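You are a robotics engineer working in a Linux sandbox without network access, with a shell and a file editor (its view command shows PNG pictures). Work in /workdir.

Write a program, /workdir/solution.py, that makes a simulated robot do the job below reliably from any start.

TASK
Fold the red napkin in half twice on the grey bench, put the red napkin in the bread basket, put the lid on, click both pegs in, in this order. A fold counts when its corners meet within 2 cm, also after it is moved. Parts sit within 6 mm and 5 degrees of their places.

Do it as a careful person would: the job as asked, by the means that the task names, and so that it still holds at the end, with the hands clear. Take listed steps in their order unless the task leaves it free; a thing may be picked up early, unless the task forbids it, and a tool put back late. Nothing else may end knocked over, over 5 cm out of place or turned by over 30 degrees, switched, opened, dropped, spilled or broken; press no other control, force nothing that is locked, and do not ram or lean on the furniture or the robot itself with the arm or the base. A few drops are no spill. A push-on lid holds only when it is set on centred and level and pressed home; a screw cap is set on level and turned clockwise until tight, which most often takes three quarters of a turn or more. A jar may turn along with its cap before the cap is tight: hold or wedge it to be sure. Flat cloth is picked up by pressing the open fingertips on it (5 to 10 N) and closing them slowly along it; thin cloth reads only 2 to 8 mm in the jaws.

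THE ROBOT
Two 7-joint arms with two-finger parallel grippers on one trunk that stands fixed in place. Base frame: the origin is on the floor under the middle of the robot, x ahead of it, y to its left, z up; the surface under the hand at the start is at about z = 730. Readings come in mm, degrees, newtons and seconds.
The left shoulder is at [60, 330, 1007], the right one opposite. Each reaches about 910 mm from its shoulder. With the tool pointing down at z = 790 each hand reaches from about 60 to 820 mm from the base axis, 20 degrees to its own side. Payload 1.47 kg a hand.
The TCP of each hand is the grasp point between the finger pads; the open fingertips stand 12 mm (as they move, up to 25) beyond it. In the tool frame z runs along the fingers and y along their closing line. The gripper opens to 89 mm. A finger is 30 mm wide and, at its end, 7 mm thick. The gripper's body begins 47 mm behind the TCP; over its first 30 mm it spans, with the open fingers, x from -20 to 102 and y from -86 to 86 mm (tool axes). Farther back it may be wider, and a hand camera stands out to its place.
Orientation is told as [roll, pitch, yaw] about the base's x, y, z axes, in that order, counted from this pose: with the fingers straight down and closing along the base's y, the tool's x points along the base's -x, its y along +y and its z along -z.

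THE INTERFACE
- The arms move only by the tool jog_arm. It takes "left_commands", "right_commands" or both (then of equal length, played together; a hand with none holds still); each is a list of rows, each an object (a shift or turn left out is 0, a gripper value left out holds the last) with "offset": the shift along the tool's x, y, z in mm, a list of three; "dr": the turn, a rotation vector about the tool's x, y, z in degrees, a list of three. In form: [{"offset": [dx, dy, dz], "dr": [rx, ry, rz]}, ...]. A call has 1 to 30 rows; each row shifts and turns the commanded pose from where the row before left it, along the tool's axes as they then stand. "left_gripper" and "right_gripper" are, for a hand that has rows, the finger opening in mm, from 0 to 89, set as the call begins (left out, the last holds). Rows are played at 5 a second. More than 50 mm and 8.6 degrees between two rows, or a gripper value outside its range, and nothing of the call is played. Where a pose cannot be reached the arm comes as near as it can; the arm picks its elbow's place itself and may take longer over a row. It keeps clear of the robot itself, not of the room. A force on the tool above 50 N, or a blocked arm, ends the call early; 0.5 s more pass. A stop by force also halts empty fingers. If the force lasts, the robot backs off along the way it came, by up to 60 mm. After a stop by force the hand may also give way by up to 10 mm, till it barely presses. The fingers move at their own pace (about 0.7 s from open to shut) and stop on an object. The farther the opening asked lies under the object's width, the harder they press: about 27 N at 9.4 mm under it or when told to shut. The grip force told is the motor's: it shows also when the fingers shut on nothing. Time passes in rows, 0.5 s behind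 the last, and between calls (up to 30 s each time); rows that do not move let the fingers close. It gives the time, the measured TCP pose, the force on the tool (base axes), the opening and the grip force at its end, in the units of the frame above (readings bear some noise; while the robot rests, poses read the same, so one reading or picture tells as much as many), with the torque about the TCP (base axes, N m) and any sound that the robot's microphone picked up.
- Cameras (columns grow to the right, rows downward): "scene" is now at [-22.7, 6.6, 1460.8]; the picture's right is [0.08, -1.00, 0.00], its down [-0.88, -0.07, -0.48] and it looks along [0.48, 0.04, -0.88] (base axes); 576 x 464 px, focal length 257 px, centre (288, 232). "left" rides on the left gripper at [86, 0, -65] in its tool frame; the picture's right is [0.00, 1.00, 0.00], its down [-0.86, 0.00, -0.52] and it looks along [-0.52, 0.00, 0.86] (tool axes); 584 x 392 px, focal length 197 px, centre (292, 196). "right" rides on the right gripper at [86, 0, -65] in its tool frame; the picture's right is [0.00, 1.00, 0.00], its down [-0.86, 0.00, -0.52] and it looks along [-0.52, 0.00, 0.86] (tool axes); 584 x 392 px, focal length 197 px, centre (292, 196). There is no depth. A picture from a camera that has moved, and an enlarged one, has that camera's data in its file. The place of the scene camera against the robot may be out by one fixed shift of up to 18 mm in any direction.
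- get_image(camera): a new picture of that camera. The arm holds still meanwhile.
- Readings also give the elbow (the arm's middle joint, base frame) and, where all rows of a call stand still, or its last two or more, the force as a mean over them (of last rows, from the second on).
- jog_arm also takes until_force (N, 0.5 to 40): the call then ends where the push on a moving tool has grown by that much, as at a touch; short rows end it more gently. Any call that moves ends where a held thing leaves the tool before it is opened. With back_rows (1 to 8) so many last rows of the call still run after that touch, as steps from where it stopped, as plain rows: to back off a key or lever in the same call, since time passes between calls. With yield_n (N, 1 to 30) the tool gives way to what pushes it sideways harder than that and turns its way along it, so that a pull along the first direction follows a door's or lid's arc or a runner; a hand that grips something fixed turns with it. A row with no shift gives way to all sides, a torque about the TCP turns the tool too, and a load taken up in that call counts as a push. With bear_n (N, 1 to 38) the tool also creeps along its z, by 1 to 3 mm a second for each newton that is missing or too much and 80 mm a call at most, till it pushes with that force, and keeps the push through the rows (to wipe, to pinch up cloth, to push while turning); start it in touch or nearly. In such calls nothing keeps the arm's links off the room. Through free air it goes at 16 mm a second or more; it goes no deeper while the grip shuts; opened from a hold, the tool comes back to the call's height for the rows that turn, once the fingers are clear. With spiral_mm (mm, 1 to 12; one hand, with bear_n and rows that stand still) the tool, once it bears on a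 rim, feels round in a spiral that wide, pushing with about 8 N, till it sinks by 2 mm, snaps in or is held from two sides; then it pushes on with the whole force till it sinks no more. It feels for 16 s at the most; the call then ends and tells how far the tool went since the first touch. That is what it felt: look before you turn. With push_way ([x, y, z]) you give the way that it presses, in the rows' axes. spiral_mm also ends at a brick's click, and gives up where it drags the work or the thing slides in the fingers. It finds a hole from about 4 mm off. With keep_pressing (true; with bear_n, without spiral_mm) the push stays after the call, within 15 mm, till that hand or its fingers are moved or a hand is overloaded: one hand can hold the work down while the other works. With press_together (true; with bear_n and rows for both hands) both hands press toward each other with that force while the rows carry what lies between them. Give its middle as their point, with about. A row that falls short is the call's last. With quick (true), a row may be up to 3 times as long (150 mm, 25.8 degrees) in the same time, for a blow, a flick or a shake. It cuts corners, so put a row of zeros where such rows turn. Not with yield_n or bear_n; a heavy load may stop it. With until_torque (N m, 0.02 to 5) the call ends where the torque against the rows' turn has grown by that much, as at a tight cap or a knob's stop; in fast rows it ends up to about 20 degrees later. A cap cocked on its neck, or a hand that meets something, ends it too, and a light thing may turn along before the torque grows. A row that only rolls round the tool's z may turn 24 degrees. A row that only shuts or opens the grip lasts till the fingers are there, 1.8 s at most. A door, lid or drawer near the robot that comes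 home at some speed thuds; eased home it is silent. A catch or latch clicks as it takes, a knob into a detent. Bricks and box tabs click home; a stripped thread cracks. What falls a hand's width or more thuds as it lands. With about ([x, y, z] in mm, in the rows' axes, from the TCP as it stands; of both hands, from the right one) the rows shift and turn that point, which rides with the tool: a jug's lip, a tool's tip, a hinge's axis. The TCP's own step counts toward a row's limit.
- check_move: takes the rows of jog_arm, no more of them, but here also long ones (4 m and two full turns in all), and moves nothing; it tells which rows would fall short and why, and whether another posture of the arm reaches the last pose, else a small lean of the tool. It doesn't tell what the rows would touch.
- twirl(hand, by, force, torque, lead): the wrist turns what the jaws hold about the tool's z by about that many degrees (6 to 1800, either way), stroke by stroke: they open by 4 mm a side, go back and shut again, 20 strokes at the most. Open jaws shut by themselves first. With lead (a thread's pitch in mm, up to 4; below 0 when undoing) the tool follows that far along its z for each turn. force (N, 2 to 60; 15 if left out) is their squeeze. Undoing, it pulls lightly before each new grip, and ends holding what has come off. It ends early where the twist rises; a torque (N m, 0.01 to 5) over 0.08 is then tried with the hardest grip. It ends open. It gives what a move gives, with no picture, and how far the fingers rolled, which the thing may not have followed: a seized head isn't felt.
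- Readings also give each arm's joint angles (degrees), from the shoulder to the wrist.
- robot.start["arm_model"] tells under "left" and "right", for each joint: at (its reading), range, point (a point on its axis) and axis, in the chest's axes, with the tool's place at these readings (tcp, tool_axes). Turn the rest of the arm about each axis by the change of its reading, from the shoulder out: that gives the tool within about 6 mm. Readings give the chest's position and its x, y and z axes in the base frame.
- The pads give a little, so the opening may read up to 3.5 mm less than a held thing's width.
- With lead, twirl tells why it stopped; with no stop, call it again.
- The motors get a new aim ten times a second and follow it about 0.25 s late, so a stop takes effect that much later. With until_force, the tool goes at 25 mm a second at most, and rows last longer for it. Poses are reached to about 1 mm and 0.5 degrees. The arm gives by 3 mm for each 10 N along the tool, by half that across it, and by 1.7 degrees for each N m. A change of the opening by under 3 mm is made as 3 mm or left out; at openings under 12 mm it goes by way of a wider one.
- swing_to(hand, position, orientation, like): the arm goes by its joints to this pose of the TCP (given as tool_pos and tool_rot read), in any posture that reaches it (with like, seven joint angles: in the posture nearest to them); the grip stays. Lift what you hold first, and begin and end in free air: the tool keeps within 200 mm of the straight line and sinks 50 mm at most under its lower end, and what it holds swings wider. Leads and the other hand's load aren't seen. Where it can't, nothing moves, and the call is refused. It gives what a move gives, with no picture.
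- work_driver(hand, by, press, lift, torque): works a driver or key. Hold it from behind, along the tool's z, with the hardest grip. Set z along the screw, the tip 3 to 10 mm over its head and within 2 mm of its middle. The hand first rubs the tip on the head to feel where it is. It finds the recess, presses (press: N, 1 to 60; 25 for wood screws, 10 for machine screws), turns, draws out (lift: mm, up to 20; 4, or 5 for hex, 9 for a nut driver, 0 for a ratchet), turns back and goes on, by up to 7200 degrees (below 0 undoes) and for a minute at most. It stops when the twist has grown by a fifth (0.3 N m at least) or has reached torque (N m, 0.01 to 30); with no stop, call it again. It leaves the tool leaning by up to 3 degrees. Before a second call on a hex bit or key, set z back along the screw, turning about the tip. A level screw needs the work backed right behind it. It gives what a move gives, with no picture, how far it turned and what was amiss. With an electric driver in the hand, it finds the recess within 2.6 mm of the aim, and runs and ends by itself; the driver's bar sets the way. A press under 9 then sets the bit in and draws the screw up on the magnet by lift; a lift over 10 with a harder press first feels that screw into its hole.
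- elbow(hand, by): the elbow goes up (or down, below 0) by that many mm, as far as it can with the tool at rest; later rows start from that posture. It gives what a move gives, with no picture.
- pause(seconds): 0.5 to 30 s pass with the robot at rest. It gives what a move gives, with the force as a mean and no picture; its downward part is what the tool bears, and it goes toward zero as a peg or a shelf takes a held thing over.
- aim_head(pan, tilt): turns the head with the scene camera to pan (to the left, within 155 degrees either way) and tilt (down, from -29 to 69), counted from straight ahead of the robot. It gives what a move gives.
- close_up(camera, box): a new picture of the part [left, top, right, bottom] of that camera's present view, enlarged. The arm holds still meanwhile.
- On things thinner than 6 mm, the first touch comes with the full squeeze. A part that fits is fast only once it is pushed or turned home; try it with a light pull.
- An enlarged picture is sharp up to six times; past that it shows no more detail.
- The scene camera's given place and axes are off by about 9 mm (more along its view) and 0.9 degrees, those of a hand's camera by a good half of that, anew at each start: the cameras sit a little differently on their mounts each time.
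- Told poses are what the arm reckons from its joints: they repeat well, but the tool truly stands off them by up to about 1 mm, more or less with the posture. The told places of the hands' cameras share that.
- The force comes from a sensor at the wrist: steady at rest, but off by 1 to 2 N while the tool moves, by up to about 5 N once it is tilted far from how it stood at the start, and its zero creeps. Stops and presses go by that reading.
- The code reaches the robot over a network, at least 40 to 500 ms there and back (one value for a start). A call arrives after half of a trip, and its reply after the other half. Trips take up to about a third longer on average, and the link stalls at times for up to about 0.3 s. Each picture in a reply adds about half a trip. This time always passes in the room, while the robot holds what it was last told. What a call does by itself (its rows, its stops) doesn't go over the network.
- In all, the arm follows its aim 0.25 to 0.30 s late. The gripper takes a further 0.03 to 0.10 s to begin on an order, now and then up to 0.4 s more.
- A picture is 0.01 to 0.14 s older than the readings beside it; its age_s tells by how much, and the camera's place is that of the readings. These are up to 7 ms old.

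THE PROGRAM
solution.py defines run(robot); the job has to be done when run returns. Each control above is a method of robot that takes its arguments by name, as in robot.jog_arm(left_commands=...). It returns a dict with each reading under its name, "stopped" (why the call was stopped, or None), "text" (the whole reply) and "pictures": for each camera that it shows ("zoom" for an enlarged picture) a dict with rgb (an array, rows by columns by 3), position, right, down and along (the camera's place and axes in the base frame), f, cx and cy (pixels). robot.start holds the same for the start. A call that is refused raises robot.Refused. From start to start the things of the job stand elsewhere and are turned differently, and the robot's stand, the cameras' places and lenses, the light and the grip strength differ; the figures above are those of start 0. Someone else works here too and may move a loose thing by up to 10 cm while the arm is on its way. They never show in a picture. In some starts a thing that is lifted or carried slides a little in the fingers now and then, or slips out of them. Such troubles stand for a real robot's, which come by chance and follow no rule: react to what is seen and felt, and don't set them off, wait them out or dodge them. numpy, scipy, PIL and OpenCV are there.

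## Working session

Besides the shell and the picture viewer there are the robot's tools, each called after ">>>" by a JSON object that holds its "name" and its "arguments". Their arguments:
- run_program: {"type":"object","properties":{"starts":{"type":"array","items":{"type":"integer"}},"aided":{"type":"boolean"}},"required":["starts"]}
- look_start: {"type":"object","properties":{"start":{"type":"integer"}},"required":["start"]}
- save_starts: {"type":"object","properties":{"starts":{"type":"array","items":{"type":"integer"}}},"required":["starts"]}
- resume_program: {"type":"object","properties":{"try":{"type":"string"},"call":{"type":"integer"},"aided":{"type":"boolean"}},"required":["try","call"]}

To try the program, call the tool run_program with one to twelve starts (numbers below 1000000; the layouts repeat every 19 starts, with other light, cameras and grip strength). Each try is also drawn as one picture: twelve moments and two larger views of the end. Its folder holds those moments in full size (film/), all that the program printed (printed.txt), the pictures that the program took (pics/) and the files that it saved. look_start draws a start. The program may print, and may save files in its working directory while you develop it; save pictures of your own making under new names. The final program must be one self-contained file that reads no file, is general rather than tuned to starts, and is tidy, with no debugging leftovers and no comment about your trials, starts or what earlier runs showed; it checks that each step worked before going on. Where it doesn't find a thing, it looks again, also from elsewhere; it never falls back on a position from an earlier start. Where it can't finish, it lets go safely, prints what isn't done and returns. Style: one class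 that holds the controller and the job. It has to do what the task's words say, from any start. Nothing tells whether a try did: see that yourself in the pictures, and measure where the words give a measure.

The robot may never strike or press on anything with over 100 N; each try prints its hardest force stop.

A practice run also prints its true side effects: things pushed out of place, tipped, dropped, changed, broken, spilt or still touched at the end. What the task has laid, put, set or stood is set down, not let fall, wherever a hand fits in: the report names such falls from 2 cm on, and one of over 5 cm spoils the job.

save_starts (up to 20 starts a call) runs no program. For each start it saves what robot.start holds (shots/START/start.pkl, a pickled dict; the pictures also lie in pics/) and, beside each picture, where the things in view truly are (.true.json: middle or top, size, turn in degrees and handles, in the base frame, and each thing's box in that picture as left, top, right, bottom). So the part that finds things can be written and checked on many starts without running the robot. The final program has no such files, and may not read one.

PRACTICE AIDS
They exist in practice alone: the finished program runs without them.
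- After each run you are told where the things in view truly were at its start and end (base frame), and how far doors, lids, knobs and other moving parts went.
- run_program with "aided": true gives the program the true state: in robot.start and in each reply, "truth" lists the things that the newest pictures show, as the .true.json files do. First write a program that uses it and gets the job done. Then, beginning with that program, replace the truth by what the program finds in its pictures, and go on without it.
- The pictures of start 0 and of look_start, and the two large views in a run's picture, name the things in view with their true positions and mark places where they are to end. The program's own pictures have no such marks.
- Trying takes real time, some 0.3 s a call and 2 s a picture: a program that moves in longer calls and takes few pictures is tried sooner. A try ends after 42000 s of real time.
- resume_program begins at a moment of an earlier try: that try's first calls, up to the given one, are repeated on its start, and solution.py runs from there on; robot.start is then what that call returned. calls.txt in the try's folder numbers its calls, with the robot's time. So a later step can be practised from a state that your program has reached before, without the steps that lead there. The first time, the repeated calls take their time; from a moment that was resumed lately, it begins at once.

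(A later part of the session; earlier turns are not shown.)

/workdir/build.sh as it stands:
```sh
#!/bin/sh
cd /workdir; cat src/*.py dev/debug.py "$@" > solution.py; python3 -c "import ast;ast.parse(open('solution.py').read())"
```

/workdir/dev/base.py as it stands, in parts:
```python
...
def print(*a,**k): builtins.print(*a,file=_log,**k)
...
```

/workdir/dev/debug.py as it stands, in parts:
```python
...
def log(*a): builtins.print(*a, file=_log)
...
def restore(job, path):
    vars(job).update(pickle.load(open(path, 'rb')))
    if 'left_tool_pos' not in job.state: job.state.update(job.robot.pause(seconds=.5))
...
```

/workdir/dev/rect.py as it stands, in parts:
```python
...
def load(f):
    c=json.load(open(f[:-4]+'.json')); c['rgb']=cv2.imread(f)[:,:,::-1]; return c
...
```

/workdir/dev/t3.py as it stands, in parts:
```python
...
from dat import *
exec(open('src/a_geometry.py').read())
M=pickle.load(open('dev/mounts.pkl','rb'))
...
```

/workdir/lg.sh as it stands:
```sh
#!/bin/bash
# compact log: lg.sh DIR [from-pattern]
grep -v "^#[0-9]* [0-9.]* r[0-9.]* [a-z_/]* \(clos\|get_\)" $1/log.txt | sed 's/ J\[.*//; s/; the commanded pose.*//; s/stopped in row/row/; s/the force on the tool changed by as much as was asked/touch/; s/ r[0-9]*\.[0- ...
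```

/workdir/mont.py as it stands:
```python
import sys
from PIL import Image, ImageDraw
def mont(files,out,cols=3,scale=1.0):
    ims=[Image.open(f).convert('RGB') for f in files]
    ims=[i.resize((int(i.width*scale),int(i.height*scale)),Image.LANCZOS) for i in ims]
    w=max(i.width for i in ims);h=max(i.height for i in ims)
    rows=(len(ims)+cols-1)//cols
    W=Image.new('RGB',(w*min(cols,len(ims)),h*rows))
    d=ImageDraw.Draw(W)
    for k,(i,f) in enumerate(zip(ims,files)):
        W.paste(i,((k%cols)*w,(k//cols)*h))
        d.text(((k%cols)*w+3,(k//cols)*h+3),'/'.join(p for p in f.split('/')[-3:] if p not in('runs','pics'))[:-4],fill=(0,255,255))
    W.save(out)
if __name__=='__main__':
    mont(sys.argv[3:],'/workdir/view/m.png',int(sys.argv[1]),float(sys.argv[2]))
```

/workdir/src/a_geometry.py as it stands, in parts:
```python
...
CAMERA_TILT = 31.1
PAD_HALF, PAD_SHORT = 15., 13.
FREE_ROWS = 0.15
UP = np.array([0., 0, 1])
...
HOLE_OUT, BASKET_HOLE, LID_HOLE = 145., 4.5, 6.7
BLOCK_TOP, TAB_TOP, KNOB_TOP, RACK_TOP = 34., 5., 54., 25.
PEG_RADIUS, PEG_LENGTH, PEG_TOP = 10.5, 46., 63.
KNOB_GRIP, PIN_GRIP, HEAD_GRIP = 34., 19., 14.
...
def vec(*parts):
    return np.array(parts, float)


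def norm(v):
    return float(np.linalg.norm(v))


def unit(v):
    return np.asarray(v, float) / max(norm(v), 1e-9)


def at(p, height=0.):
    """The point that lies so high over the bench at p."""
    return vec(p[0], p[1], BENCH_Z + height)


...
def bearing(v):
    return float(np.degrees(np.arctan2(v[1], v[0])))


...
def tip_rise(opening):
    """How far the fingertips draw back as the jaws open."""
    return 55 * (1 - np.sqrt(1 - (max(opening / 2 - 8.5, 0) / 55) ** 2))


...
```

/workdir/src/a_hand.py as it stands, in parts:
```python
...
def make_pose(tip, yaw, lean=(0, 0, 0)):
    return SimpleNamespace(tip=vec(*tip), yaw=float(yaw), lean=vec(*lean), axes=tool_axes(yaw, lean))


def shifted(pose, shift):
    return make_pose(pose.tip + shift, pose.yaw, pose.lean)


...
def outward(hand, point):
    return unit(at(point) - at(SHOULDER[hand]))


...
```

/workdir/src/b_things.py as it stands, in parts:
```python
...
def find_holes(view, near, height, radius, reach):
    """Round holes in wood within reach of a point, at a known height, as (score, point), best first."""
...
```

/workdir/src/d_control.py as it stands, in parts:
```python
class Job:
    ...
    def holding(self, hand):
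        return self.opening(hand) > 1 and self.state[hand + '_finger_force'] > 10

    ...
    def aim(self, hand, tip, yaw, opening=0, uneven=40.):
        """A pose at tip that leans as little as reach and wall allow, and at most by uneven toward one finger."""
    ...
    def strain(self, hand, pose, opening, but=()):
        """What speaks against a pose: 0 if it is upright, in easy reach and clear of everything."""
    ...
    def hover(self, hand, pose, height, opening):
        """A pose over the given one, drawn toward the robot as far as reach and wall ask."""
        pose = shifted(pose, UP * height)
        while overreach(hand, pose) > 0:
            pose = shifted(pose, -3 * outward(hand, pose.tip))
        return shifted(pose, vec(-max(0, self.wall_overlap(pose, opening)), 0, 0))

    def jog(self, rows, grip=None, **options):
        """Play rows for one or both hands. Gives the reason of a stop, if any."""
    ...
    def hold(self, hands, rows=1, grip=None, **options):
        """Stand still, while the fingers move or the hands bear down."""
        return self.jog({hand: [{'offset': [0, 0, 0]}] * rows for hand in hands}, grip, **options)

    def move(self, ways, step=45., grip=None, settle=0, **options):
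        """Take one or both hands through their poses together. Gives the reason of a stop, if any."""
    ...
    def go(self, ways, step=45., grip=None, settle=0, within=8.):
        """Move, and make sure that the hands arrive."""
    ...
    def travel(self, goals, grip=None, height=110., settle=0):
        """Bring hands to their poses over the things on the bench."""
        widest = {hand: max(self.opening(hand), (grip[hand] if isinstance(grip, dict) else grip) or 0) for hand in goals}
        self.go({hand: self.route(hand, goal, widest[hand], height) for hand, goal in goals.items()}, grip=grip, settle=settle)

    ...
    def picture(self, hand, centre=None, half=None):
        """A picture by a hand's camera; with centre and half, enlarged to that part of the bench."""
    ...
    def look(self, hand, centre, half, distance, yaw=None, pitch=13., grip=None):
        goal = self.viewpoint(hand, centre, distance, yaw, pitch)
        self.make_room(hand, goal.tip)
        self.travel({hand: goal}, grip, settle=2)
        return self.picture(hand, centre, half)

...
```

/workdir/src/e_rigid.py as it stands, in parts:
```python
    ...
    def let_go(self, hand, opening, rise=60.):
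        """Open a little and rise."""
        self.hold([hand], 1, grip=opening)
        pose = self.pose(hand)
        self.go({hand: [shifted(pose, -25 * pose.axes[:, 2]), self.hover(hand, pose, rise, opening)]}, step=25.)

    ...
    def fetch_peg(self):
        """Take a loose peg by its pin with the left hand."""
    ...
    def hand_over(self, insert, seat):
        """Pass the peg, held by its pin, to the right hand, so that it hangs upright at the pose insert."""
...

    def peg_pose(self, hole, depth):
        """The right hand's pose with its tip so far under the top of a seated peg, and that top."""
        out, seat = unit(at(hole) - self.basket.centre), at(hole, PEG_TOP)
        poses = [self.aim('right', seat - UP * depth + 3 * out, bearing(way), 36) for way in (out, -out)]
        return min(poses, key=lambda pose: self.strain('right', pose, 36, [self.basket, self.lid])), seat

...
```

>>> {"name": "resume_program", "arguments": {"try": "031_start26", "call": 115, "aided": true}}

```text
start 26: the program ran to its end; ended at 240 s after 13 calls; force stops 1, the hardest at 50 N; side effects: bread peg0 is still touched; bread napkin is still touched; picture: runs/032_start26/film.png
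truly, at the start (base frame, mm): red napkin middle [433.0, 115.0, 750.0], its own corners [[538.0, 172.0, 735.0], [468.0, 65.0, 731.0], [461.0, 59.0, 758.0], [303.0, 229.0, 731.0]], 31% lying open; grey bench top [525.0, 140.0, 730.0], turned -90.0 degrees; bread basket top [569.0, -302.0, 734.0], turned -31.0 degrees; bread basket middle [569.0, -302.0, 757.0], turned -31.0 degrees; woven basket lid middle [417.0, 485.0, 757.0], turned 6.0 degrees; red lid peg middle [606.0, 457.0, 740.0], turned 66.0 degrees; red lid peg middle [790.0, 425.0, 740.0], turned -79.0 degrees
truly, at the end (base frame, mm): red napkin middle [127.0, -56.0, 756.0], its own corners [[114.0, -67.0, 741.0], [188.0, 32.0, 667.0], [206.0, -73.0, 720.0], [76.0, -83.0, 745.0]], 23% lying open; bread basket middle [568.0, -303.0, 769.0], turned -31.0 degrees; woven basket lid middle [566.0, -307.0, 804.0], turned -31.0 degrees; red lid peg middle [494.0, -431.0, 776.0], turned 115.0 degrees; red lid peg middle [797.0, 423.0, 740.0], turned 21.0 degrees
ERR stopped in row 5 (right hand): the force on the tool passed its limit at 50 N (t
```

```bash
cd /workdir; ./lg.sh runs/032_start26 260; python3 mont.py 3 0.9 $(ls runs/032_start26/pics/*zoom.png)
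```

```text
[ 495.1 -427.4 764. ]
#1 223.4 main left=8 l [400.7 100.6 900.6] y-90 F[0.2, -0.1, -0.2] o40.3/0
#2 227.6 main left=10 l [ 328.8 -230.6 829.5] y-110 l[ 25. -40.] F[1.8, -0.8, 0.9] o40.3/0
[('basket', [569.0, -302.0, 757.0], 0), ('et lid', [569.0, -301.0, 792.0], 0), ('id peg', [493.0, -428.0, 782.0], 7), ('id peg', [797.0, 423.0, 740.0], 90)]
#4 230.1 main right=16 until_force=2 r [ 493.7 -429.7 804.8] y-121 F[0.2, 0.5, 0.6] o0.0/23 > row 8 (right hand): touch
#5 232.0 hold right=6 bear_n=6 keep_pressing=True r [ 496.4 -429.2 804.7] y-121 F[0.4, 1.1, 6.5] o0.0/23
[('basket', [569.0, -302.0, 757.0], 0), ('et lid', [569.0, -301.0, 792.0], 0), ('id peg', [494.0, -427.0, 782.0], 4), ('id peg', [797.0, 423.0, 740.0], 90)]
#7 234.0 hold right=6 bear_n=12 keep_pressing=True r [ 497.9 -429.3 803.7] y-121 l[1. 0.] F[0.6, 1.7, 11.1] o0.0/23
[('basket', [569.0, -302.0, 757.0], 0), ('et lid', [569.0, -301.0, 792.0], 0), ('id peg', [495.0, -427.0, 781.0], 4), ('id peg', [797.0, 423.0, 740.0], 90)]
#9 236.1 hold right=6 bear_n=20 keep_pressing=True r [ 497.8 -431.3 799.7] y-121 l[ 1. -0.] F[-3.7, 0.0, 19.3] o0.0/23
[('basket', [568.0, -304.0, 768.0], 6), ('et lid', [566.0, -307.0, 803.0], 6), ('id peg', [494.0, -430.0, 778.0], 5), ('id peg', [797.0, 423.0, 740.0], 90)]
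#11 238.1 hold right=6 bear_n=30 keep_pressing=True r [ 498.4 -434.9 796.8] y-121 l[ 1. -0.] F[-7.3, -4.6, 28.9] o0.0/23
[('basket', [566.0, -307.0, 778.0], 11), ('et lid', [562.0, -312.0, 812.0], 11), ('id peg', [494.0, -432.0, 775.0], 8), ('id peg', [797.0, 423.0, 740.0], 90)]
#13 239.8 hold right=6 bear_n=38 keep_pressing=True r [ 501.9 -435.6 799.7] y-121 l[ 2. -0.] F[-0.2, 2.5, 9.5] o0.0/0 > stops so far: 1, the hardest at 50 N > row 5 (right hand): the force on the tool passed its limit at 50 N (the readings are from after the s
Traceback (most recent call last): File "solution.py", line 919, in run try: main(job) ~~~~^^^^^ File "solution.py", line 938, in main job.hold(['right'], 6, bear_n=f, keep_pressing=True); shots() ~~~~~~~~^^^^^^^^^^^^^^^^^^^^^^^^^^^^^^^^^^^^^^^^^^^^ File "solu
RuntimeError: row 5 (right hand): the force on the tool passed its limit at 50 N (the readings are from after the stop)
```

View /workdir/view/m.png

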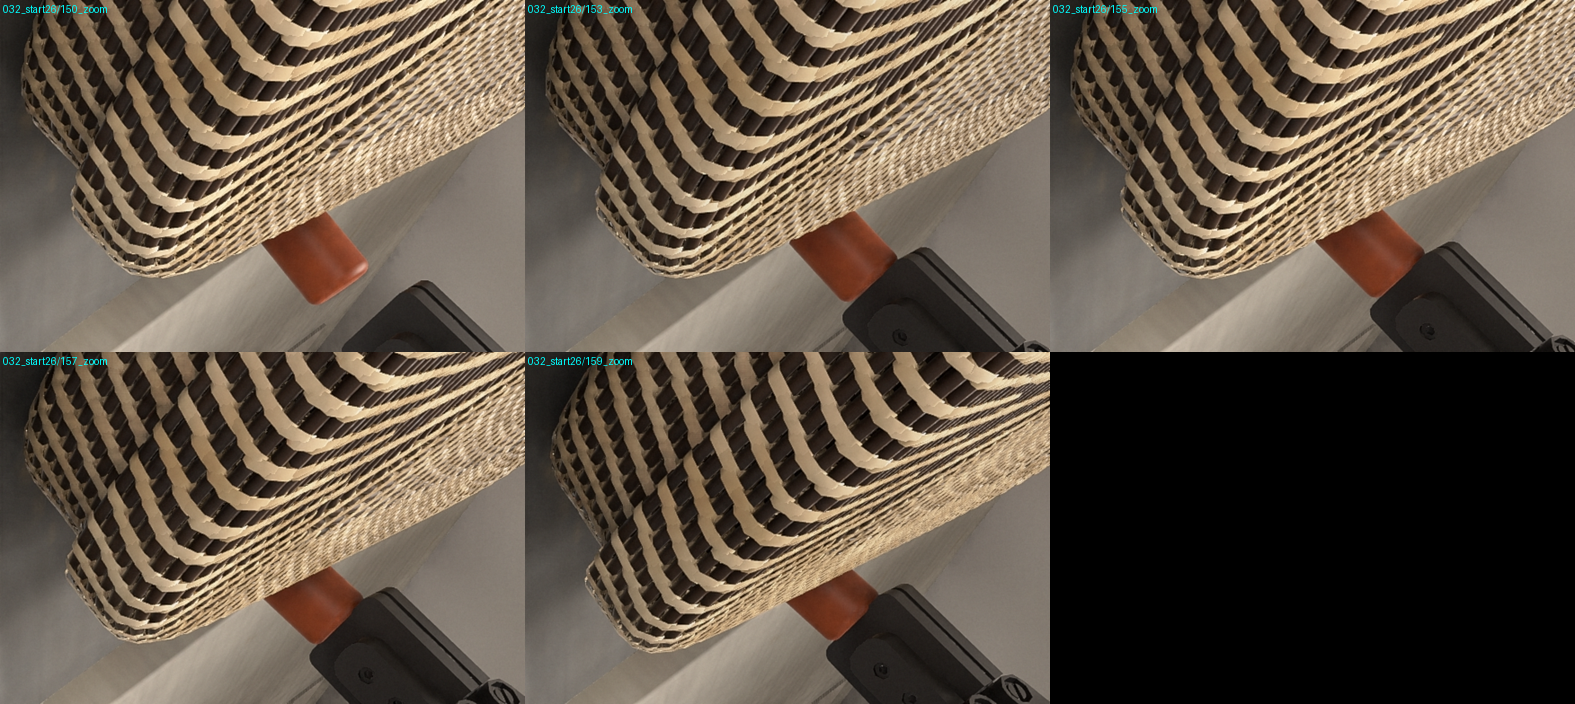

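```bash
cd /workdir; python3 - <<'E'
import json,numpy as np
for s in range(19):
    T=json.load(open(f'shots/{s}/pics/000_scene.true.json'))['things']
    b=[t for t in T if t['name']=='bread basket' and 'centre' in t][0]; c=np.array(b['centre'][:2])
    w=[t for t in T if t['name']=='grey bench'][0]['top']
    print(s,c,b['yaw'],'L',round(np.linalg.norm(c-[60,330])),'R',round(np.linalg.norm(c-[60,-330])),'bench',w[:2])
E
cat > dev/r5.py <<'E'
def main(job):
    restore(job, '../031_start26/state_h0.pkl')
    hole = job.basket.holes[0]; log(hole)
    pose, _ = job.peg_pose(hole, 0)
    pose = shifted(pose, at((493, -427), PEG_TOP) - pose.tip)
    job.go({'right': shifted(pose, UP * 24)})
    knob = job.aim('left', at(job.basket.centre + vec(20, 90, 0), 62), 250)
    job.travel({'left': shifted(knob, UP * 30)}, grip=0, height=130)
    job.move({'left': shifted(knob, -UP * 20)}, step=4, until_force=3)
    job.hold(['left'], 6, bear_n=14, keep_pressing=True, push_way=(knob.axes.T @ -UP).tolist())
    def shots():
        job.picture('right', hole, 70); log([(t['name'][-6:], t['centre'], t['tilt']) for t in job.robot.truth if 'tilt' in t])
    shots()
    job.move({'right': shifted(pose, -UP * 6)}, step=2., until_force=2)
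    for f in (10, 20, 26, 32, 38):
        job.hold(['right'], 6, bear_n=f, keep_pressing=True); shots()
    job.move({'right': shifted(job.pose('right'), -UP * 2.5)}, settle=3); shots()
    job.go({'right': shifted(pose, UP * 40)}); shots()
E
./build.sh dev/r5.py
```

```text
0 [ 450. -345.] -55.0 L 780 R 390 bench [475.0, 40.0]
1 [ 464. -425.] -170.0 L 856 R 415 bench [525.0, 40.0]Traceback (most recent call last):
  File "<stdin>", line 5, in <module>
IndexError: list index out of range
```

>>> {"name": "resume_program", "arguments": {"try": "031_start26", "call": 115, "aided": true}}

```text
start 26: the program ran to its end; ended at 248 s after 21 calls; force stops 0; side effects: bread lid is still touched; bread napkin is still touched; picture: runs/033_start26/film.png
truly, at the start (base frame, mm): red napkin middle [433.0, 115.0, 750.0], its own corners [[538.0, 172.0, 735.0], [468.0, 65.0, 731.0], [461.0, 59.0, 758.0], [303.0, 229.0, 731.0]], 31% lying open; grey bench top [525.0, 140.0, 730.0], turned -90.0 degrees; bread basket top [569.0, -302.0, 734.0], turned -31.0 degrees; bread basket middle [569.0, -302.0, 757.0], turned -31.0 degrees; woven basket lid middle [417.0, 485.0, 757.0], turned 6.0 degrees; red lid peg middle [606.0, 457.0, 740.0], turned 66.0 degrees; red lid peg middle [790.0, 425.0, 740.0], turned -79.0 degrees
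truly, at the end (base frame, mm): red napkin middle [127.0, -56.0, 756.0], its own corners [[114.0, -67.0, 741.0], [187.0, 32.0, 666.0], [206.0, -73.0, 720.0], [76.0, -83.0, 745.0]], 23% lying open; grey bench top [525.0, 140.0, 730.0], turned -90.0 degrees; bread basket middle [571.0, -303.0, 757.0], turned -31.0 degrees; woven basket lid middle [571.0, -303.0, 792.0], turned -31.0 degrees; red lid peg middle [496.0, -427.0, 780.0], turned 122.0 degrees; red lid peg middle [797.0, 423.0, 740.0], turned 21.0 degrees
```

```bash
cd /workdir; ./lg.sh runs/033_start26 260
```

```text
[ 495.1 -427.4 764. ]
#1 221.2 main right=1 r [ 493.1 -427.4 817.1] y-121 F[0.0, 0.2, 0.3] o0.0/23
#2 226.1 travel left=18 leftG=0.0 l [ 590.4 -210.1 819.9] y-110 l[ 8. -8.] F[1.0, -0.1, -0.3] o0.0/21
#3 228.6 main left=12 until_force=3 l [ 592.1 -211.2 792. ] y-110 l[ 8. -8.] F[-0.2, -0.5, 0.8] o0.0/20 > row 10 (left hand): touch
#4 230.5 hold left=6 bear_n=14 keep_pressing=True push_way=[0.08212860064800827, -0.17222939839703982, 0.9816271834476641] l [ 592.6 -211.6 791.6] y-110 l[ 8. -8.] F[-4.1, 4.4, 13.9] o0.0/21
[('basket', [569.0, -302.0, 757.0], 0), ('et lid', [569.0, -301.0, 792.0], 0), ('id peg', [493.0, -428.0, 782.0], 7), ('id peg', [797.0, 423.0, 740.0], 90)]
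#6 233.1 main right=16 until_force=2 r [ 493.6 -427.3 804.7] y-121 F[-0.2, 0.4, 0.0] o0.0/23 > row 9 (right hand): touch
#7 235.0 hold right=6 bear_n=10 keep_pressing=True r [ 496.6 -426.5 803.8] y-121 F[-0.5, 2.2, 10.2] o0.0/23
[('basket', [570.0, -302.0, 757.0], 0), ('et lid', [570.0, -302.0, 792.0], 0), ('id peg', [495.0, -427.0, 781.0], 3), ('id peg', [797.0, 423.0, 740.0], 90)]
#9 237.0 hold right=6 bear_n=20 keep_pressing=True r [ 497.5 -426.7 802.6] y-121 l[ 1. -0.] F[-3.3, 2.7, 21.2] o0.0/23
[('basket', [570.0, -302.0, 757.0], 0), ('et lid', [570.0, -302.0, 792.0], 0), ('id peg', [496.0, -427.0, 780.0], 4), ('id peg', [797.0, 423.0, 740.0], 90)]
#11 239.1 hold right=6 bear_n=26 keep_pressing=True r [ 498.4 -427. 802.3] y-121 l[ 1. -0.] F[-4.7, 3.2, 26.8] o0.0/23
[('basket', [570.0, -303.0, 757.0], 0), ('et lid', [570.0, -302.0, 792.0], 0), ('id peg', [496.0, -428.0, 780.0], 5), ('id peg', [797.0, 423.0, 740.0], 90)]
#13 241.1 hold right=6 bear_n=32 keep_pressing=True r [ 499.4 -427.6 802. ] y-121 l[ 1. -0.] F[-5.6, 2.6, 31.7] o0.0/22
[('basket', [570.0, -303.0, 757.0], 0), ('et lid', [570.0, -302.0, 792.0], 0), ('id peg', [497.0, -428.0, 780.0], 6), ('id peg', [797.0, 423.0, 740.0], 90)]
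#15 243.2 hold right=6 bear_n=38 keep_pressing=True r [ 500.2 -427.6 802. ] y-121 l[ 1. -0.] F[-7.6, 3.3, 38.6] o0.0/23
[('basket', [571.0, -303.0, 757.0], 0), ('et lid', [570.0, -302.0, 792.0], 1), ('id peg', [497.0, -428.0, 780.0], 7), ('id peg', [797.0, 423.0, 740.0], 90)]
#17 244.8 main right=4 r [ 501.2 -427.6 801.9] y-121 l[ 1. -0.] F[-8.4, 3.6, 42.2] o0.0/22
[('basket', [571.0, -303.0, 757.0], 0), ('et lid', [570.0, -303.0, 792.0], 1), ('id peg', [498.0, -428.0, 780.0], 7), ('id peg', [797.0, 423.0, 740.0], 90)]
#19 246.0 main right=1 r [ 485.5 -427.2 808.1] y-121 l[-1. 0.] F[0.4, 0.3, 0.1] o0.0/22
#20 247.6 main right=1 r [ 493.8 -426.3 832.7] y-121 F[-0.1, 0.2, 0.3] o0.0/23
[('basket', [571.0, -303.0, 757.0], 0), ('et lid', [571.0, -303.0, 792.0], 1), ('id peg', [496.0, -427.0, 780.0], 1), ('id peg', [797.0, 423.0, 740.0], 90)]
```

```bash
cd /workdir; python3 - <<'E'
import json,numpy as np,glob
for s in range(19):
    T=[t for f in glob.glob(f'shots/{s}/pics/000_*.true.json') for t in json.load(open(f))['things']]
    b=[t for t in T if t['name']=='bread basket']
    if not b: print(s,'none'); continue
    b=b[0]; c=np.array((b.get('centre') or b['top'])[:2])
    w=[t for t in T if t['name']=='grey bench'][0]['top']
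    print(s,c,b['yaw'],'L',round(np.linalg.norm(c-[60,330])),'R',round(np.linalg.norm(c-[60,-330])),'bench',w[:2])
E
cat > dev/r5.py <<'E'
def main(job):
    restore(job, '../031_start26/state_h0.pkl')
    hole = job.basket.holes[0]; log(hole)
    pose, _ = job.peg_pose(hole, 0)
    pose = shifted(pose, at((494, -427), PEG_TOP) - pose.tip)
    def shots():
        job.picture('right', hole, 70); log([(t['name'][-6:], t['centre'], t['tilt']) for t in job.robot.truth if 'tilt' in t][::2])
    goal = job.pose('right').tip + vec(1.5, 1, 0)
    for f in (6, 6, 10, 14, 18, 22, 26, 30, 34, 38, 38):
        p = job.pose('right'); d = (goal - p.tip) * vec(1, 1, 0) - .6 * outward('right', p.tip)
        job.jog({'right': [{'offset': (p.axes.T @ d / 3).tolist()}] * 3 + [{'offset': [0, 0, 0]}] * 2}, bear_n=f, keep_pressing=True); shots()
        if 'click' in job.state['text']: break
    job.move({'right': shifted(job.pose('right'), UP * 40)}); shots()
E
./build.sh dev/r5.py
```

```text
0 [ 450. -345.] -55.0 L 780 R 390 bench [475.0, 40.0]
1 [ 464. -425.] -170.0 L 856 R 415 bench [525.0, 40.0]Traceback (most recent call last):
  File "<stdin>", line 7, in <module>
IndexError: list index out of range
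```

>>> {"name": "resume_program", "arguments": {"try": "033_start26", "call": 121, "aided": true}}

```text
start 26: the program ran to its end; ended at 255 s after 24 calls; force stops 0; side effects: bread lid is still touched; bread napkin is still touched; picture: runs/034_start26/film.png
truly, at the start (base frame, mm): red napkin middle [433.0, 115.0, 750.0], its own corners [[538.0, 172.0, 735.0], [468.0, 65.0, 731.0], [461.0, 59.0, 758.0], [303.0, 229.0, 731.0]], 31% lying open; grey bench top [525.0, 140.0, 730.0], turned -90.0 degrees; bread basket top [569.0, -302.0, 734.0], turned -31.0 degrees; bread basket middle [569.0, -302.0, 757.0], turned -31.0 degrees; woven basket lid middle [417.0, 485.0, 757.0], turned 6.0 degrees; red lid peg middle [606.0, 457.0, 740.0], turned 66.0 degrees; red lid peg middle [790.0, 425.0, 740.0], turned -79.0 degrees
truly, at the end (base frame, mm): red napkin middle [126.0, -56.0, 756.0], its own corners [[114.0, -67.0, 741.0], [187.0, 32.0, 666.0], [206.0, -73.0, 720.0], [76.0, -83.0, 745.0]], 23% lying open; grey bench top [525.0, 140.0, 730.0], turned -90.0 degrees; bread basket middle [570.0, -304.0, 757.0], turned -31.0 degrees; woven basket lid middle [570.0, -304.0, 792.0], turned -31.0 degrees; red lid peg middle [495.0, -428.0, 774.0], turned 124.0 degrees; red lid peg middle [797.0, 423.0, 740.0], turned 21.0 degrees
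```

```bash
cd /workdir; ./lg.sh runs/034_start26 260
```

```text
[ 495.1 -427.4 764. ]
#1 234.8 main right=5 bear_n=6 keep_pressing=True r [ 495.7 -425.8 804.4] y-121 F[-0.5, 1.3, 6.0] o0.0/23
[('basket', [570.0, -302.0, 757.0], 0), ('id peg', [495.0, -427.0, 782.0], 2)]
#3 236.6 main right=5 bear_n=6 keep_pressing=True r [ 494.7 -426.6 804.2] y-121 F[0.0, 1.8, 6.1] o0.0/22
[('basket', [570.0, -302.0, 757.0], 0), ('id peg', [494.0, -427.0, 782.0], 3)]
#5 238.5 main right=5 bear_n=10 keep_pressing=True r [ 494.8 -426.5 803.4] y-121 F[-0.2, 2.3, 9.0] o0.0/23
[('basket', [570.0, -302.0, 757.0], 0), ('id peg', [494.0, -427.0, 781.0], 2)]
#7 240.3 main right=5 bear_n=14 keep_pressing=True r [ 495.6 -426.1 802.5] y-121 l[1. 0.] F[-0.5, 3.1, 13.9] o0.0/23
[('basket', [570.0, -303.0, 757.0], 0), ('id peg', [495.0, -427.0, 780.0], 2)]
#9 242.3 main right=5 bear_n=18 keep_pressing=True r [ 495.5 -427. 801.6] y-121 l[1. 0.] F[0.5, 3.5, 17.6] o0.0/22
[('basket', [570.0, -303.0, 757.0], 0), ('id peg', [495.0, -428.0, 779.0], 3)]
#11 244.1 main right=5 bear_n=22 keep_pressing=True r [ 494.7 -425.6 796.8] y-121 l[1. 0.] F[1.5, 4.1, 15.9] o0.0/22 > heard: snap
[('basket', [570.0, -303.0, 757.0], 0), ('id peg', [494.0, -427.0, 774.0], 1)]
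#13 246.0 main right=5 bear_n=26 keep_pressing=True r [ 495.3 -425.8 796.3] y-121 l[1. 0.] F[-2.1, 6.9, 26.0] o0.0/22
[('basket', [570.0, -303.0, 757.0], 0), ('id peg', [495.0, -427.0, 774.0], 1)]
#15 247.8 main right=5 bear_n=30 keep_pressing=True r [ 495.3 -426.1 796.2] y-121 l[ 1. -0.] F[-2.0, 7.9, 32.9] o0.0/22
[('basket', [570.0, -303.0, 757.0], 0), ('id peg', [495.0, -427.0, 774.0], 1)]
#17 249.7 main right=5 bear_n=34 keep_pressing=True r [ 495.4 -426.4 796.2] y-121 l[ 1. -0.] F[-0.9, 8.0, 33.7] o0.0/22
[('basket', [570.0, -304.0, 757.0], 0), ('id peg', [495.0, -428.0, 774.0], 1)]
#19 251.5 main right=5 bear_n=38 keep_pressing=True r [ 495.8 -426.4 796. ] y-121 l[ 2. -0.] F[-1.2, 8.7, 37.0] o0.0/22
[('basket', [570.0, -304.0, 757.0], 0), ('id peg', [495.0, -428.0, 774.0], 1)]
#21 253.4 main right=5 bear_n=38 keep_pressing=True r [ 495.7 -426.7 796. ] y-121 l[ 2. -0.] F[1.6, 9.3, 37.0] o0.0/22
[('basket', [570.0, -304.0, 757.0], 0), ('id peg', [495.0, -428.0, 774.0], 1)]
#23 254.6 main right=1 r [ 483.8 -429.6 812.2] y-121 F[0.4, 0.6, 0.1] o0.0/23
[('basket', [570.0, -304.0, 757.0], 0), ('id peg', [495.0, -428.0, 774.0], 1)]
```

```bash
cd /workdir; python3 - <<'E'
p='src/e_rigid.py'; s=open(p).read()
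a=s.index('    def peg_pose')
s=s[:a]+'''    def hole_pose(self, hole, shift, turn, opening):
        """The right hand's pose at shift (outward, up) from the top of a seated peg, turned from the outward way."""
        out = unit(at(hole) - self.basket.centre)
        tip = at(hole, PEG_TOP + shift[1]) + shift[0] * out
        poses = [self.aim('right', tip, bearing(way) + turn, opening) for way in (out, -out)]
        return min(poses, key=lambda pose: self.strain('right', pose, opening, [self.basket, self.lid]))

    def bear(self, hand, force, ways=(), rows=5):
        """Press straight down while going through ways, drawing in by as much as the arm bends out."""
        start = self.pose(hand)
        bend = -BEND * force * outward(hand, start.tip)
        down = (start.axes.T @ -UP).tolist()
        way = [shifted(start, bend * k / rows) for k in range(1, rows + 1)] + [shifted(pose, bend) for pose in ways]
        self.move({hand: way}, settle=2, bear_n=force, push_way=down, keep_pressing=True)
        end = self.pose(hand)
        self.move({hand: [shifted(end, -bend * k / 3) for k in (1, 2, 3)]}, bear_n=2, push_way=(end.axes.T @ -UP).tolist())

    def stand_peg(self, index):
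        """Stand a peg in one of the holes, through the lid's tab."""
        hole = self.basket.holes[index]
        insert = self.hole_pose(hole, (3, -HEAD_GRIP), 0, 36)
        if not self.holding('right'):
            self.fetch_peg()
            self.hand_over(insert, at(hole, PEG_TOP))
        view = self.look('right', hole, 35, 180, yaw=insert.yaw, pitch=0.)
        found = find_holes(view, hole, BLOCK_TOP, BASKET_HOLE, 25)
        if not found:
            raise RuntimeError('the hole for the peg is not seen')
        self.basket.holes[index] = found[0][1]
        insert = shifted(insert, found[0][1] - hole)
        self.travel({'right': shifted(insert, UP * 28)}, height=115.)
        if not self.holding('right'):
            raise RuntimeError('the peg slipped out')
        self.move({'right': insert}, step=4., until_force=5)
        if self.pose('right').tip[2] - insert.tip[2] > 11:
            self.hold(['right'], 3, bear_n=12, spiral_mm=5)
        pose = self.pose('right')
        if pose.tip[2] - insert.tip[2] > 11:
            self.go({'right': shifted(pose, UP * 30)}, step=15.)
            raise RuntimeError('the peg does not enter its hole')
        self.bear('right', 15)
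        self.let_go('right', 40, 30.)

    def press_peg(self, index):
        """Press a standing peg home with one finger while the other one holds the lid and basket down."""
        hole = self.basket.holes[index]
        out = unit(at(hole) - self.basket.centre)
        level = self.hole_pose(hole, (-FINGER_OUT, -tip_rise(89)), 90, 89)
        rolled = lambda roll, height: make_pose(level.tip + UP * height + out * tip_rise(89) * np.radians(roll), level.yaw, level.lean + out * roll)
        self.travel({'right': rolled(7, 16)}, grip=89, height=PEG_TOP + 24, settle=2)
        self.move({'right': rolled(7, -8)}, step=3., until_force=3)
        height = self.pose('right').tip[2] - level.tip[2]
        self.bear('right', 38, [rolled(roll, height) for roll in range(6, -4, -1)])
        self.go({'right': self.hover('right', level, 50, 89)})
'''
open(p,'w').write(s)
p='src/a_geometry.py'; s=open(p).read()
s=s.replace('10.5, 46., 63.','10.5, 46., 66.5').replace('PAD_HALF, PAD_SHORT = 15., 13.','PAD_HALF, PAD_SHORT, FINGER_OUT = 15., 13., 48.\nBEND = .27')
open(p,'w').write(s)
E
cat > dev/r5.py <<'E'
def main(job):
    restore(job, '../031_start26/state_h0.pkl')
    hole = job.basket.holes[0]; log(hole)
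    def shots():
        job.picture('right', hole, 70); log([(t['name'][-6:], t['centre'], t['tilt']) for t in job.robot.truth if 'tilt' in t][:3])
    old = job.move
    def move(*a, **k):
        r = old(*a, **k); log('   T', job.state['right_torque']); shots(); return r
    job.move = move
    job.bear('right', 15)
    job.let_go('right', 40, 30.)
    job.press_peg(0)
E
./build.sh dev/r5.py; python3 - <<'E'
import json,numpy as np,glob
for s in range(19):
    T=[t for f in glob.glob(f'/workdir/shots/{s}/pics/000_*.true.json') for t in json.load(open(f))['things']]
    w=[t for t in T if t['name']=='grey bench']; w=w[0]['top'] if w else [0,0]
    P={tuple(t['centre'][:2]):t['yaw'] for t in T if 'peg' in t['name'] and 'centre' in t}
    b=[(t.get('centre') or t['top'])[:2]+[t['yaw']] for t in T if t['name']=='bread basket'][:1]
    print(s,w[:2],b,[(p,y,w[0]+298-p[0]) for p,y in P.items()])
E
```

```text
0 [475.0, 40.0] [[450.0, -345.0, -55.0]] [((394.0, 187.0), 7.0, 379.0), ((235.0, 171.0), -21.0, 538.0)]
1 [525.0, 40.0] [[464.0, -425.0, -170.0]] [((617.0, 142.0), 132.0, 206.0), ((373.0, 201.0), 159.0, 450.0)]
2 [0, 0] [[602.0, -346.0, -153.0]] [((607.0, 93.0), 148.0, -309.0), ((692.0, 43.0), -157.0, -394.0)]
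3 [475.0, -10.0] [[458.0, -444.0, 134.0]] [((705.0, 162.0), 73.0, 68.0), ((691.0, 292.0), 101.0, 82.0)]
4 [575.0, 40.0] [[597.0, -228.0, -92.0]] [((524.0, 177.0), -141.0, 349.0), ((602.0, 145.0), 126.0, 271.0)]
5 [625.0, -10.0] [[653.0, -404.0, -131.0]] [((751.0, 239.0), -43.0, 172.0), ((724.0, 111.0), -176.0, 199.0)]
6 [475.0, 140.0] [[446.0, -278.0, 143.0]] [((582.0, 475.0), 138.0, 191.0), ((682.0, 176.0), -163.0, 91.0)]
7 [525.0, 140.0] [[569.0, -302.0, -31.0]] [((606.0, 457.0), 66.0, 217.0), ((790.0, 425.0), -79.0, 33.0)]
8 [725.0, -60.0] [[651.0, -429.0, -115.0]] [((723.0, 25.0), -171.0, 300.0), ((647.0, 99.0), 36.0, 376.0)]
9 [475.0, 140.0] [[379.0, -209.0, -9.0]] [((365.0, 351.0), 22.0, 408.0), ((260.0, 217.0), 82.0, 513.0)]
10 [525.0, 40.0] [[584.0, -372.0, -115.0]] [((373.0, 209.0), 10.0, 450.0), ((665.0, 147.0), 152.0, 158.0)]
11 [0, 0] [[631.0, -361.0, 3.0]] [((732.0, 328.0), 2.0, -434.0), ((820.0, 224.0), 75.0, -522.0)]
12 [525.0, 40.0] [[549.0, -293.0, -135.0]] [((314.0, 85.0), -36.0, 509.0), ((293.0, 251.0), 140.0, 530.0)]
13 [475.0, 40.0] [[407.0, -263.0, -86.0]] [((395.0, 155.0), -43.0, 378.0), ((582.0, 99.0), -16.0, 191.0)]
14 [475.0, -60.0] [[364.0, -414.0, 17.0]] [((543.0, -142.0), 35.0, 230.0), ((614.0, 323.0), 94.0, 159.0)]
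15 [575.0, -10.0] [[623.0, -369.0, 26.0]] [((666.0, 81.0), -154.0, 207.0), ((772.0, 119.0), 12.0, 101.0)]
16 [575.0, -10.0] [[500.0, -342.0, 170.0]] [((775.0, 201.0), -22.0, 98.0), ((703.0, -77.0), -146.0, 170.0)]
17 [475.0, 40.0] [[362.0, -408.0, -171.0]] [((592.0, 142.0), 101.0, 181.0), ((273.0, 206.0), 124.0, 500.0)]
18 [575.0, -10.0] [[506.0, -443.0, -178.0]] [((590.0, 162.0), 31.0, 283.0), ((780.0, 7.0), -125.0, 93.0)]
```

>>> {"name": "resume_program", "arguments": {"try": "031_start26", "call": 112, "aided": true}}

```text
start 26: the program ran to its end; ended at 236 s after 17 calls; force stops 0; side effects: bread napkin is still touched; picture: runs/035_start26/film.png
truly, at the start (base frame, mm): red napkin middle [433.0, 115.0, 750.0], its own corners [[538.0, 172.0, 735.0], [468.0, 65.0, 731.0], [461.0, 59.0, 758.0], [303.0, 229.0, 731.0]], 31% lying open; grey bench top [525.0, 140.0, 730.0], turned -90.0 degrees; bread basket top [569.0, -302.0, 734.0], turned -31.0 degrees; bread basket middle [569.0, -302.0, 757.0], turned -31.0 degrees; woven basket lid middle [417.0, 485.0, 757.0], turned 6.0 degrees; red lid peg middle [606.0, 457.0, 740.0], turned 66.0 degrees; red lid peg middle [790.0, 425.0, 740.0], turned -79.0 degrees
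truly, at the end (base frame, mm): red napkin middle [127.0, -56.0, 756.0], its own corners [[114.0, -67.0, 741.0], [187.0, 32.0, 666.0], [206.0, -73.0, 720.0], [76.0, -83.0, 745.0]], 23% lying open; grey bench top [525.0, 140.0, 730.0], turned -90.0 degrees; bread basket middle [570.0, -301.0, 757.0], turned -31.0 degrees; woven basket lid middle [569.0, -302.0, 792.0], turned -31.0 degrees; red lid peg middle [494.0, -426.0, 782.0], turned 122.0 degrees; red lid peg middle [797.0, 423.0, 740.0], turned 21.0 degrees
```

```bash
cd /workdir; ./lg.sh runs/035_start26 300
```

```text
[ 495.1 -427.4 764. ]
#1 218.2 bear right=7 bear_n=15 push_way=[-0.010471784116244725, -1.842060372177566e-18, 0.999945169365512] keep_pressing=True r [ 491. -431.2 788.9] y-121 l[1. 0.] F[-0.1, -0.7, 12.8] o20.5/28 T [-0.03, -0.01, 0.0]
[('basket', [569.0, -302.0, 759.0], 1), ('et lid', [569.0, -302.0, 794.0], 1), ('id peg', [493.0, -428.0, 781.0], 7)]
#3 219.7 bear right=3 bear_n=2 push_way=[-0.013962180339148053, -0.012215809970989857, 0.9998279009444225] r [ 491.5 -430.7 789.6] y-121 l[0. 1.] F[-1.1, 0.9, 4.3] o20.5/28 T [-0.08, 0.01, -0.02]
[('basket', [569.0, -302.0, 757.0], 0), ('et lid', [569.0, -301.0, 792.0], 0), ('id peg', [493.0, -428.0, 782.0], 7)]
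#5 221.4 let_go/hold right=1 rightG=40.0 r [ 491.4 -430.7 789.5] y-121 l[0. 1.] F[0.0, 0.4, -0.2] o39.6/0
#6 222.4 let_go right=2 r [ 490.4 -430.9 817.8] y-121 l[0. 1.] F[-0.2, 0.4, -0.1] o39.6/0 T [-0.06, -0.01, 0.0]
[('basket', [569.0, -302.0, 757.0], 0), ('et lid', [569.0, -301.0, 792.0], 0), ('id peg', [493.0, -428.0, 782.0], 6)]
#8 226.5 press_peg/travel right=16 rightG=89.0 r [ 519.7 -387.6 799. ] y149 l[-3. -6.] F[-0.1, 0.4, -0.1] o88.9/0 T [-0.06, 0.0, 0.01]
[('basket', [569.0, -302.0, 757.0], 0), ('et lid', [569.0, -301.0, 792.0], 0), ('id peg', [493.0, -428.0, 782.0], 6)]
#10 228.6 press_peg right=8 until_force=3 r [ 519.8 -387.5 786.9] y149 l[-4. -6.] F[0.0, 0.5, 0.8] o88.9/0 > row 6 (right hand): touch T [-0.06, 0.02, 0.01]
[('basket', [569.0, -302.0, 757.0], 0), ('et lid', [569.0, -301.0, 792.0], 0), ('id peg', [493.0, -427.0, 782.0], 6)]
#12 232.8 press_peg/bear right=17 bear_n=38 push_way=[-0.0034906514152237616, -0.1253324699913564, 0.992108657012206] keep_pressing=True r [ 518. -390.3 779.7] y149 l[2. 1.] F[-4.2, -4.0, 37.6] o86.4/0 T [-0.76, 0.64, 0.0]
[('basket', [569.0, -302.0, 757.0], 0), ('et lid', [569.0, -302.0, 792.0], 0), ('id peg', [496.0, -422.0, 780.0], 16)]
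#14 234.3 press_peg/bear right=3 bear_n=2 push_way=[-0.019197442399688628, 0.03140497045597853, 0.9993223634223192] r [ 521. -386.5 782.9] y149 l[1. 2.] F[-3.5, 0.4, 11.6] o87.5/0 T [-0.34, 0.24, -0.03]
[('basket', [570.0, -302.0, 757.0], 0), ('et lid', [569.0, -302.0, 792.0], 0), ('id peg', [497.0, -422.0, 780.0], 16)]
#16 235.5 press_peg right=2 r [ 518.3 -386.5 827. ] y149 l[0. 1.] F[0.2, 0.0, -0.1] o88.9/0 T [0.0, 0.03, 0.01]
[('basket', [570.0, -301.0, 757.0], 0), ('et lid', [569.0, -302.0, 792.0], 0), ('id peg', [494.0, -426.0, 782.0], 1)]
```

```bash
cd /workdir; cat > dev/r5.py <<'E'
def main(job):
    restore(job, '../031_start26/state_h0.pkl')
    hole = job.basket.holes[0]; log(hole)
    def shots():
        job.picture('right', hole, 70); log([(t['name'][-6:], t['centre'], t['tilt']) for t in job.robot.truth if 'tilt' in t][:3:2])
    shots()
    pose = job.hole_pose(hole, (0, 0), 0, 0)
    inward = -outward('right', hole)
    for depth in (12, 15, 18, 22):
        job.go({'right': shifted(pose, UP * 16)}, settle=1)
        job.move({'right': shifted(pose, -UP * 3)}, step=2., until_force=2); shots()
        p = job.pose('right')
        job.move({'right': [shifted(p, -UP * 2.5 + inward * 2)]}, settle=1); shots()
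        q = job.pose('right')
        job.move({'right': [shifted(q, -UP * (depth - 2.5) + inward * (.5 * depth - 2)), shifted(q, UP * 2.5 - inward * 2), shifted(q, UP * 20 - inward * 2)]}); snap = 'snap' in job.state['text']; shots()
        if snap: break
E
./build.sh dev/r5.py
```

```text
(no output)
```

>>> {"name": "resume_program", "arguments": {"try": "031_start26", "call": 115, "aided": true}}

```text
start 26: the program ran to its end; ended at 245 s after 29 calls; force stops 0; side effects: bread napkin is still touched; picture: runs/036_start26/film.png
truly, at the start (base frame, mm): red napkin middle [433.0, 115.0, 750.0], its own corners [[538.0, 172.0, 735.0], [468.0, 65.0, 731.0], [461.0, 59.0, 758.0], [303.0, 229.0, 731.0]], 31% lying open; grey bench top [525.0, 140.0, 730.0], turned -90.0 degrees; bread basket top [569.0, -302.0, 734.0], turned -31.0 degrees; bread basket middle [569.0, -302.0, 757.0], turned -31.0 degrees; woven basket lid middle [417.0, 485.0, 757.0], turned 6.0 degrees; red lid peg middle [606.0, 457.0, 740.0], turned 66.0 degrees; red lid peg middle [790.0, 425.0, 740.0], turned -79.0 degrees
truly, at the end (base frame, mm): red napkin middle [127.0, -56.0, 756.0], its own corners [[114.0, -67.0, 741.0], [187.0, 32.0, 666.0], [206.0, -73.0, 720.0], [76.0, -83.0, 745.0]], 23% lying open; grey bench top [525.0, 140.0, 730.0], turned -90.0 degrees; bread basket middle [569.0, -302.0, 757.0], turned -31.0 degrees; woven basket lid middle [569.0, -302.0, 792.0], turned -31.0 degrees; red lid peg middle [494.0, -426.0, 775.0], turned 124.0 degrees; red lid peg middle [797.0, 423.0, 740.0], turned 21.0 degrees
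```

```bash
cd /workdir; ./lg.sh runs/036_start26 300
```

```text
[ 495.1 -427.4 764. ]
[('basket', [569.0, -302.0, 757.0], 0), ('id peg', [493.0, -428.0, 782.0], 7)]
#2 221.6 main right=2 r [ 495.3 -427.4 812.5] y-121 F[0.0, 0.4, 0.4] o0.0/23
#3 223.5 main right=10 until_force=2 r [ 495.7 -427.4 804.8] y-121 F[-0.1, 0.1, 0.2] o0.0/23 > row 6 (right hand): touch
[('basket', [569.0, -302.0, 757.0], 0), ('id peg', [493.0, -428.0, 782.0], 6)]
#5 224.8 main right=2 r [ 494.5 -426.7 804.4] y-121 F[0.4, 0.4, 3.3] o0.0/22
[('basket', [569.0, -302.0, 757.0], 0), ('id peg', [493.0, -427.0, 782.0], 5)]
#7 226.2 main right=3 r [ 495.3 -427.6 822.3] y-121 F[0.0, 0.4, -0.2] o0.0/23
[('basket', [569.0, -302.0, 757.0], 0), ('id peg', [494.0, -426.0, 781.0], 1)]
#9 227.4 main right=2 r [ 494.7 -426.8 812.2] y-121 F[-0.2, 0.2, 0.5] o0.0/23
#10 229.4 main right=10 until_force=2 r [ 495.7 -427.4 803.2] y-121 F[-0.2, 0.5, 0.4] o0.0/22 > row 7 (right hand): touch
[('basket', [569.0, -302.0, 757.0], 0), ('id peg', [494.0, -426.0, 781.0], 0)]
#12 230.9 main right=2 r [ 495.3 -427.5 803.1] y-121 F[1.2, 1.0, 2.8] o0.0/22
[('basket', [569.0, -302.0, 757.0], 0), ('id peg', [494.0, -426.0, 781.0], 1)]
#14 232.3 main right=3 r [ 495.3 -427.9 820.4] y-121 F[-0.1, 0.3, 0.1] o0.0/23
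[('basket', [569.0, -302.0, 757.0], 0), ('id peg', [494.0, -426.0, 780.0], 1)]
#16 233.6 main right=2 r [ 495.4 -426.4 812.6] y-121 F[-0.1, 0.3, -0.1] o0.0/23
#17 235.9 main right=10 until_force=2 r [ 495.8 -427.4 802.2] y-121 F[0.2, 0.3, 0.6] o0.0/22 > row 8 (right hand): touch
[('basket', [569.0, -302.0, 757.0], 0), ('id peg', [494.0, -426.0, 780.0], 0)]
#19 237.1 main right=2 r [ 494.8 -427. 802.2] y-121 F[1.6, -0.3, 2.9] o0.0/22
[('basket', [569.0, -302.0, 757.0], 0), ('id peg', [494.0, -426.0, 780.0], 0)]
#21 238.6 main right=3 r [ 494.7 -427.2 819.1] y-121 F[0.0, 0.3, -0.1] o0.0/23
[('basket', [569.0, -302.0, 757.0], 0), ('id peg', [494.0, -426.0, 779.0], 1)]
#23 239.8 main right=2 r [ 495.7 -427.3 813.4] y-121 F[0.1, 0.4, 0.0] o0.0/22
#24 242.0 main right=10 until_force=2 r [ 495.8 -427.1 801.6] y-121 F[0.3, 0.4, 0.5] o0.0/23 > row 8 (right hand): touch
[('basket', [569.0, -302.0, 757.0], 0), ('id peg', [494.0, -426.0, 779.0], 0)]
#26 243.2 main right=2 r [ 495.3 -427.4 801.7] y-121 F[1.5, 1.2, 2.6] o0.0/21
[('basket', [569.0, -302.0, 757.0], 0), ('id peg', [494.0, -426.0, 779.0], 1)]
#28 244.7 main right=3 r [ 495.1 -427.7 818.8] y-121 F[-0.1, -0.1, 0.0] o0.0/23 > heard: snap
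[('basket', [569.0, -302.0, 757.0], 0), ('id peg', [494.0, -426.0, 775.0], 1)]
```

```bash
cd /workdir; ls runs/031_start26/pics | head; cat > dev/r5.py <<'E'
def main(job):
    restore(job, '../030_start26/state_g.pkl')
    hole = job.basket.holes[0]; log(hole)
    def shots():
        job.picture('right', hole + UP * 20, 40); log([(t['name'][-6:], t['centre'], t['tilt'], t['yaw']) for t in job.robot.truth if 'tilt' in t][:3:2], job.pose('right').tip)
    shots()
    p = job.hole_pose(vec(494.3, -426.3, 764), (3, -HEAD_GRIP), 0, 36)
    for z in (20, 16, 14, 12, 10, 8, 6):
        job.move({'right': shifted(p, UP * z)}, settle=2); shots()
E
./build.sh dev/r5.py
```

```text
134_zoom.json
134_zoom.png
137_zoom.json
137_zoom.png
153_zoom.json
153_zoom.png
161_zoom.json
161_zoom.png
163_zoom.json
163_zoom.png
```

>>> {"name": "resume_program", "arguments": {"try": "030_start26", "call": 106, "aided": true}}

```text
start 26: the program ran to its end; ended at 214 s after 15 calls; force stops 0; side effects: bread peg0 is still touched; bread napkin is still touched; picture: runs/037_start26/film.png
truly, at the start (base frame, mm): red napkin middle [433.0, 115.0, 750.0], its own corners [[538.0, 172.0, 735.0], [468.0, 65.0, 731.0], [461.0, 59.0, 758.0], [303.0, 229.0, 731.0]], 31% lying open; grey bench top [525.0, 140.0, 730.0], turned -90.0 degrees; bread basket top [569.0, -302.0, 734.0], turned -31.0 degrees; bread basket middle [569.0, -302.0, 757.0], turned -31.0 degrees; woven basket lid middle [417.0, 485.0, 757.0], turned 6.0 degrees; red lid peg middle [606.0, 457.0, 740.0], turned 66.0 degrees; red lid peg middle [790.0, 425.0, 740.0], turned -79.0 degrees
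truly, at the end (base frame, mm): red napkin middle [127.0, -56.0, 756.0], its own corners [[114.0, -67.0, 741.0], [187.0, 33.0, 666.0], [206.0, -73.0, 720.0], [76.0, -83.0, 745.0]], 23% lying open; grey bench top [525.0, 140.0, 730.0], turned -90.0 degrees; bread basket middle [570.0, -302.0, 757.0], turned -31.0 degrees; woven basket lid middle [569.0, -301.0, 792.0], turned -31.0 degrees; red lid peg middle [494.0, -426.0, 782.0], turned 123.0 degrees; red lid peg middle [797.0, 423.0, 740.0], turned 21.0 degrees
```

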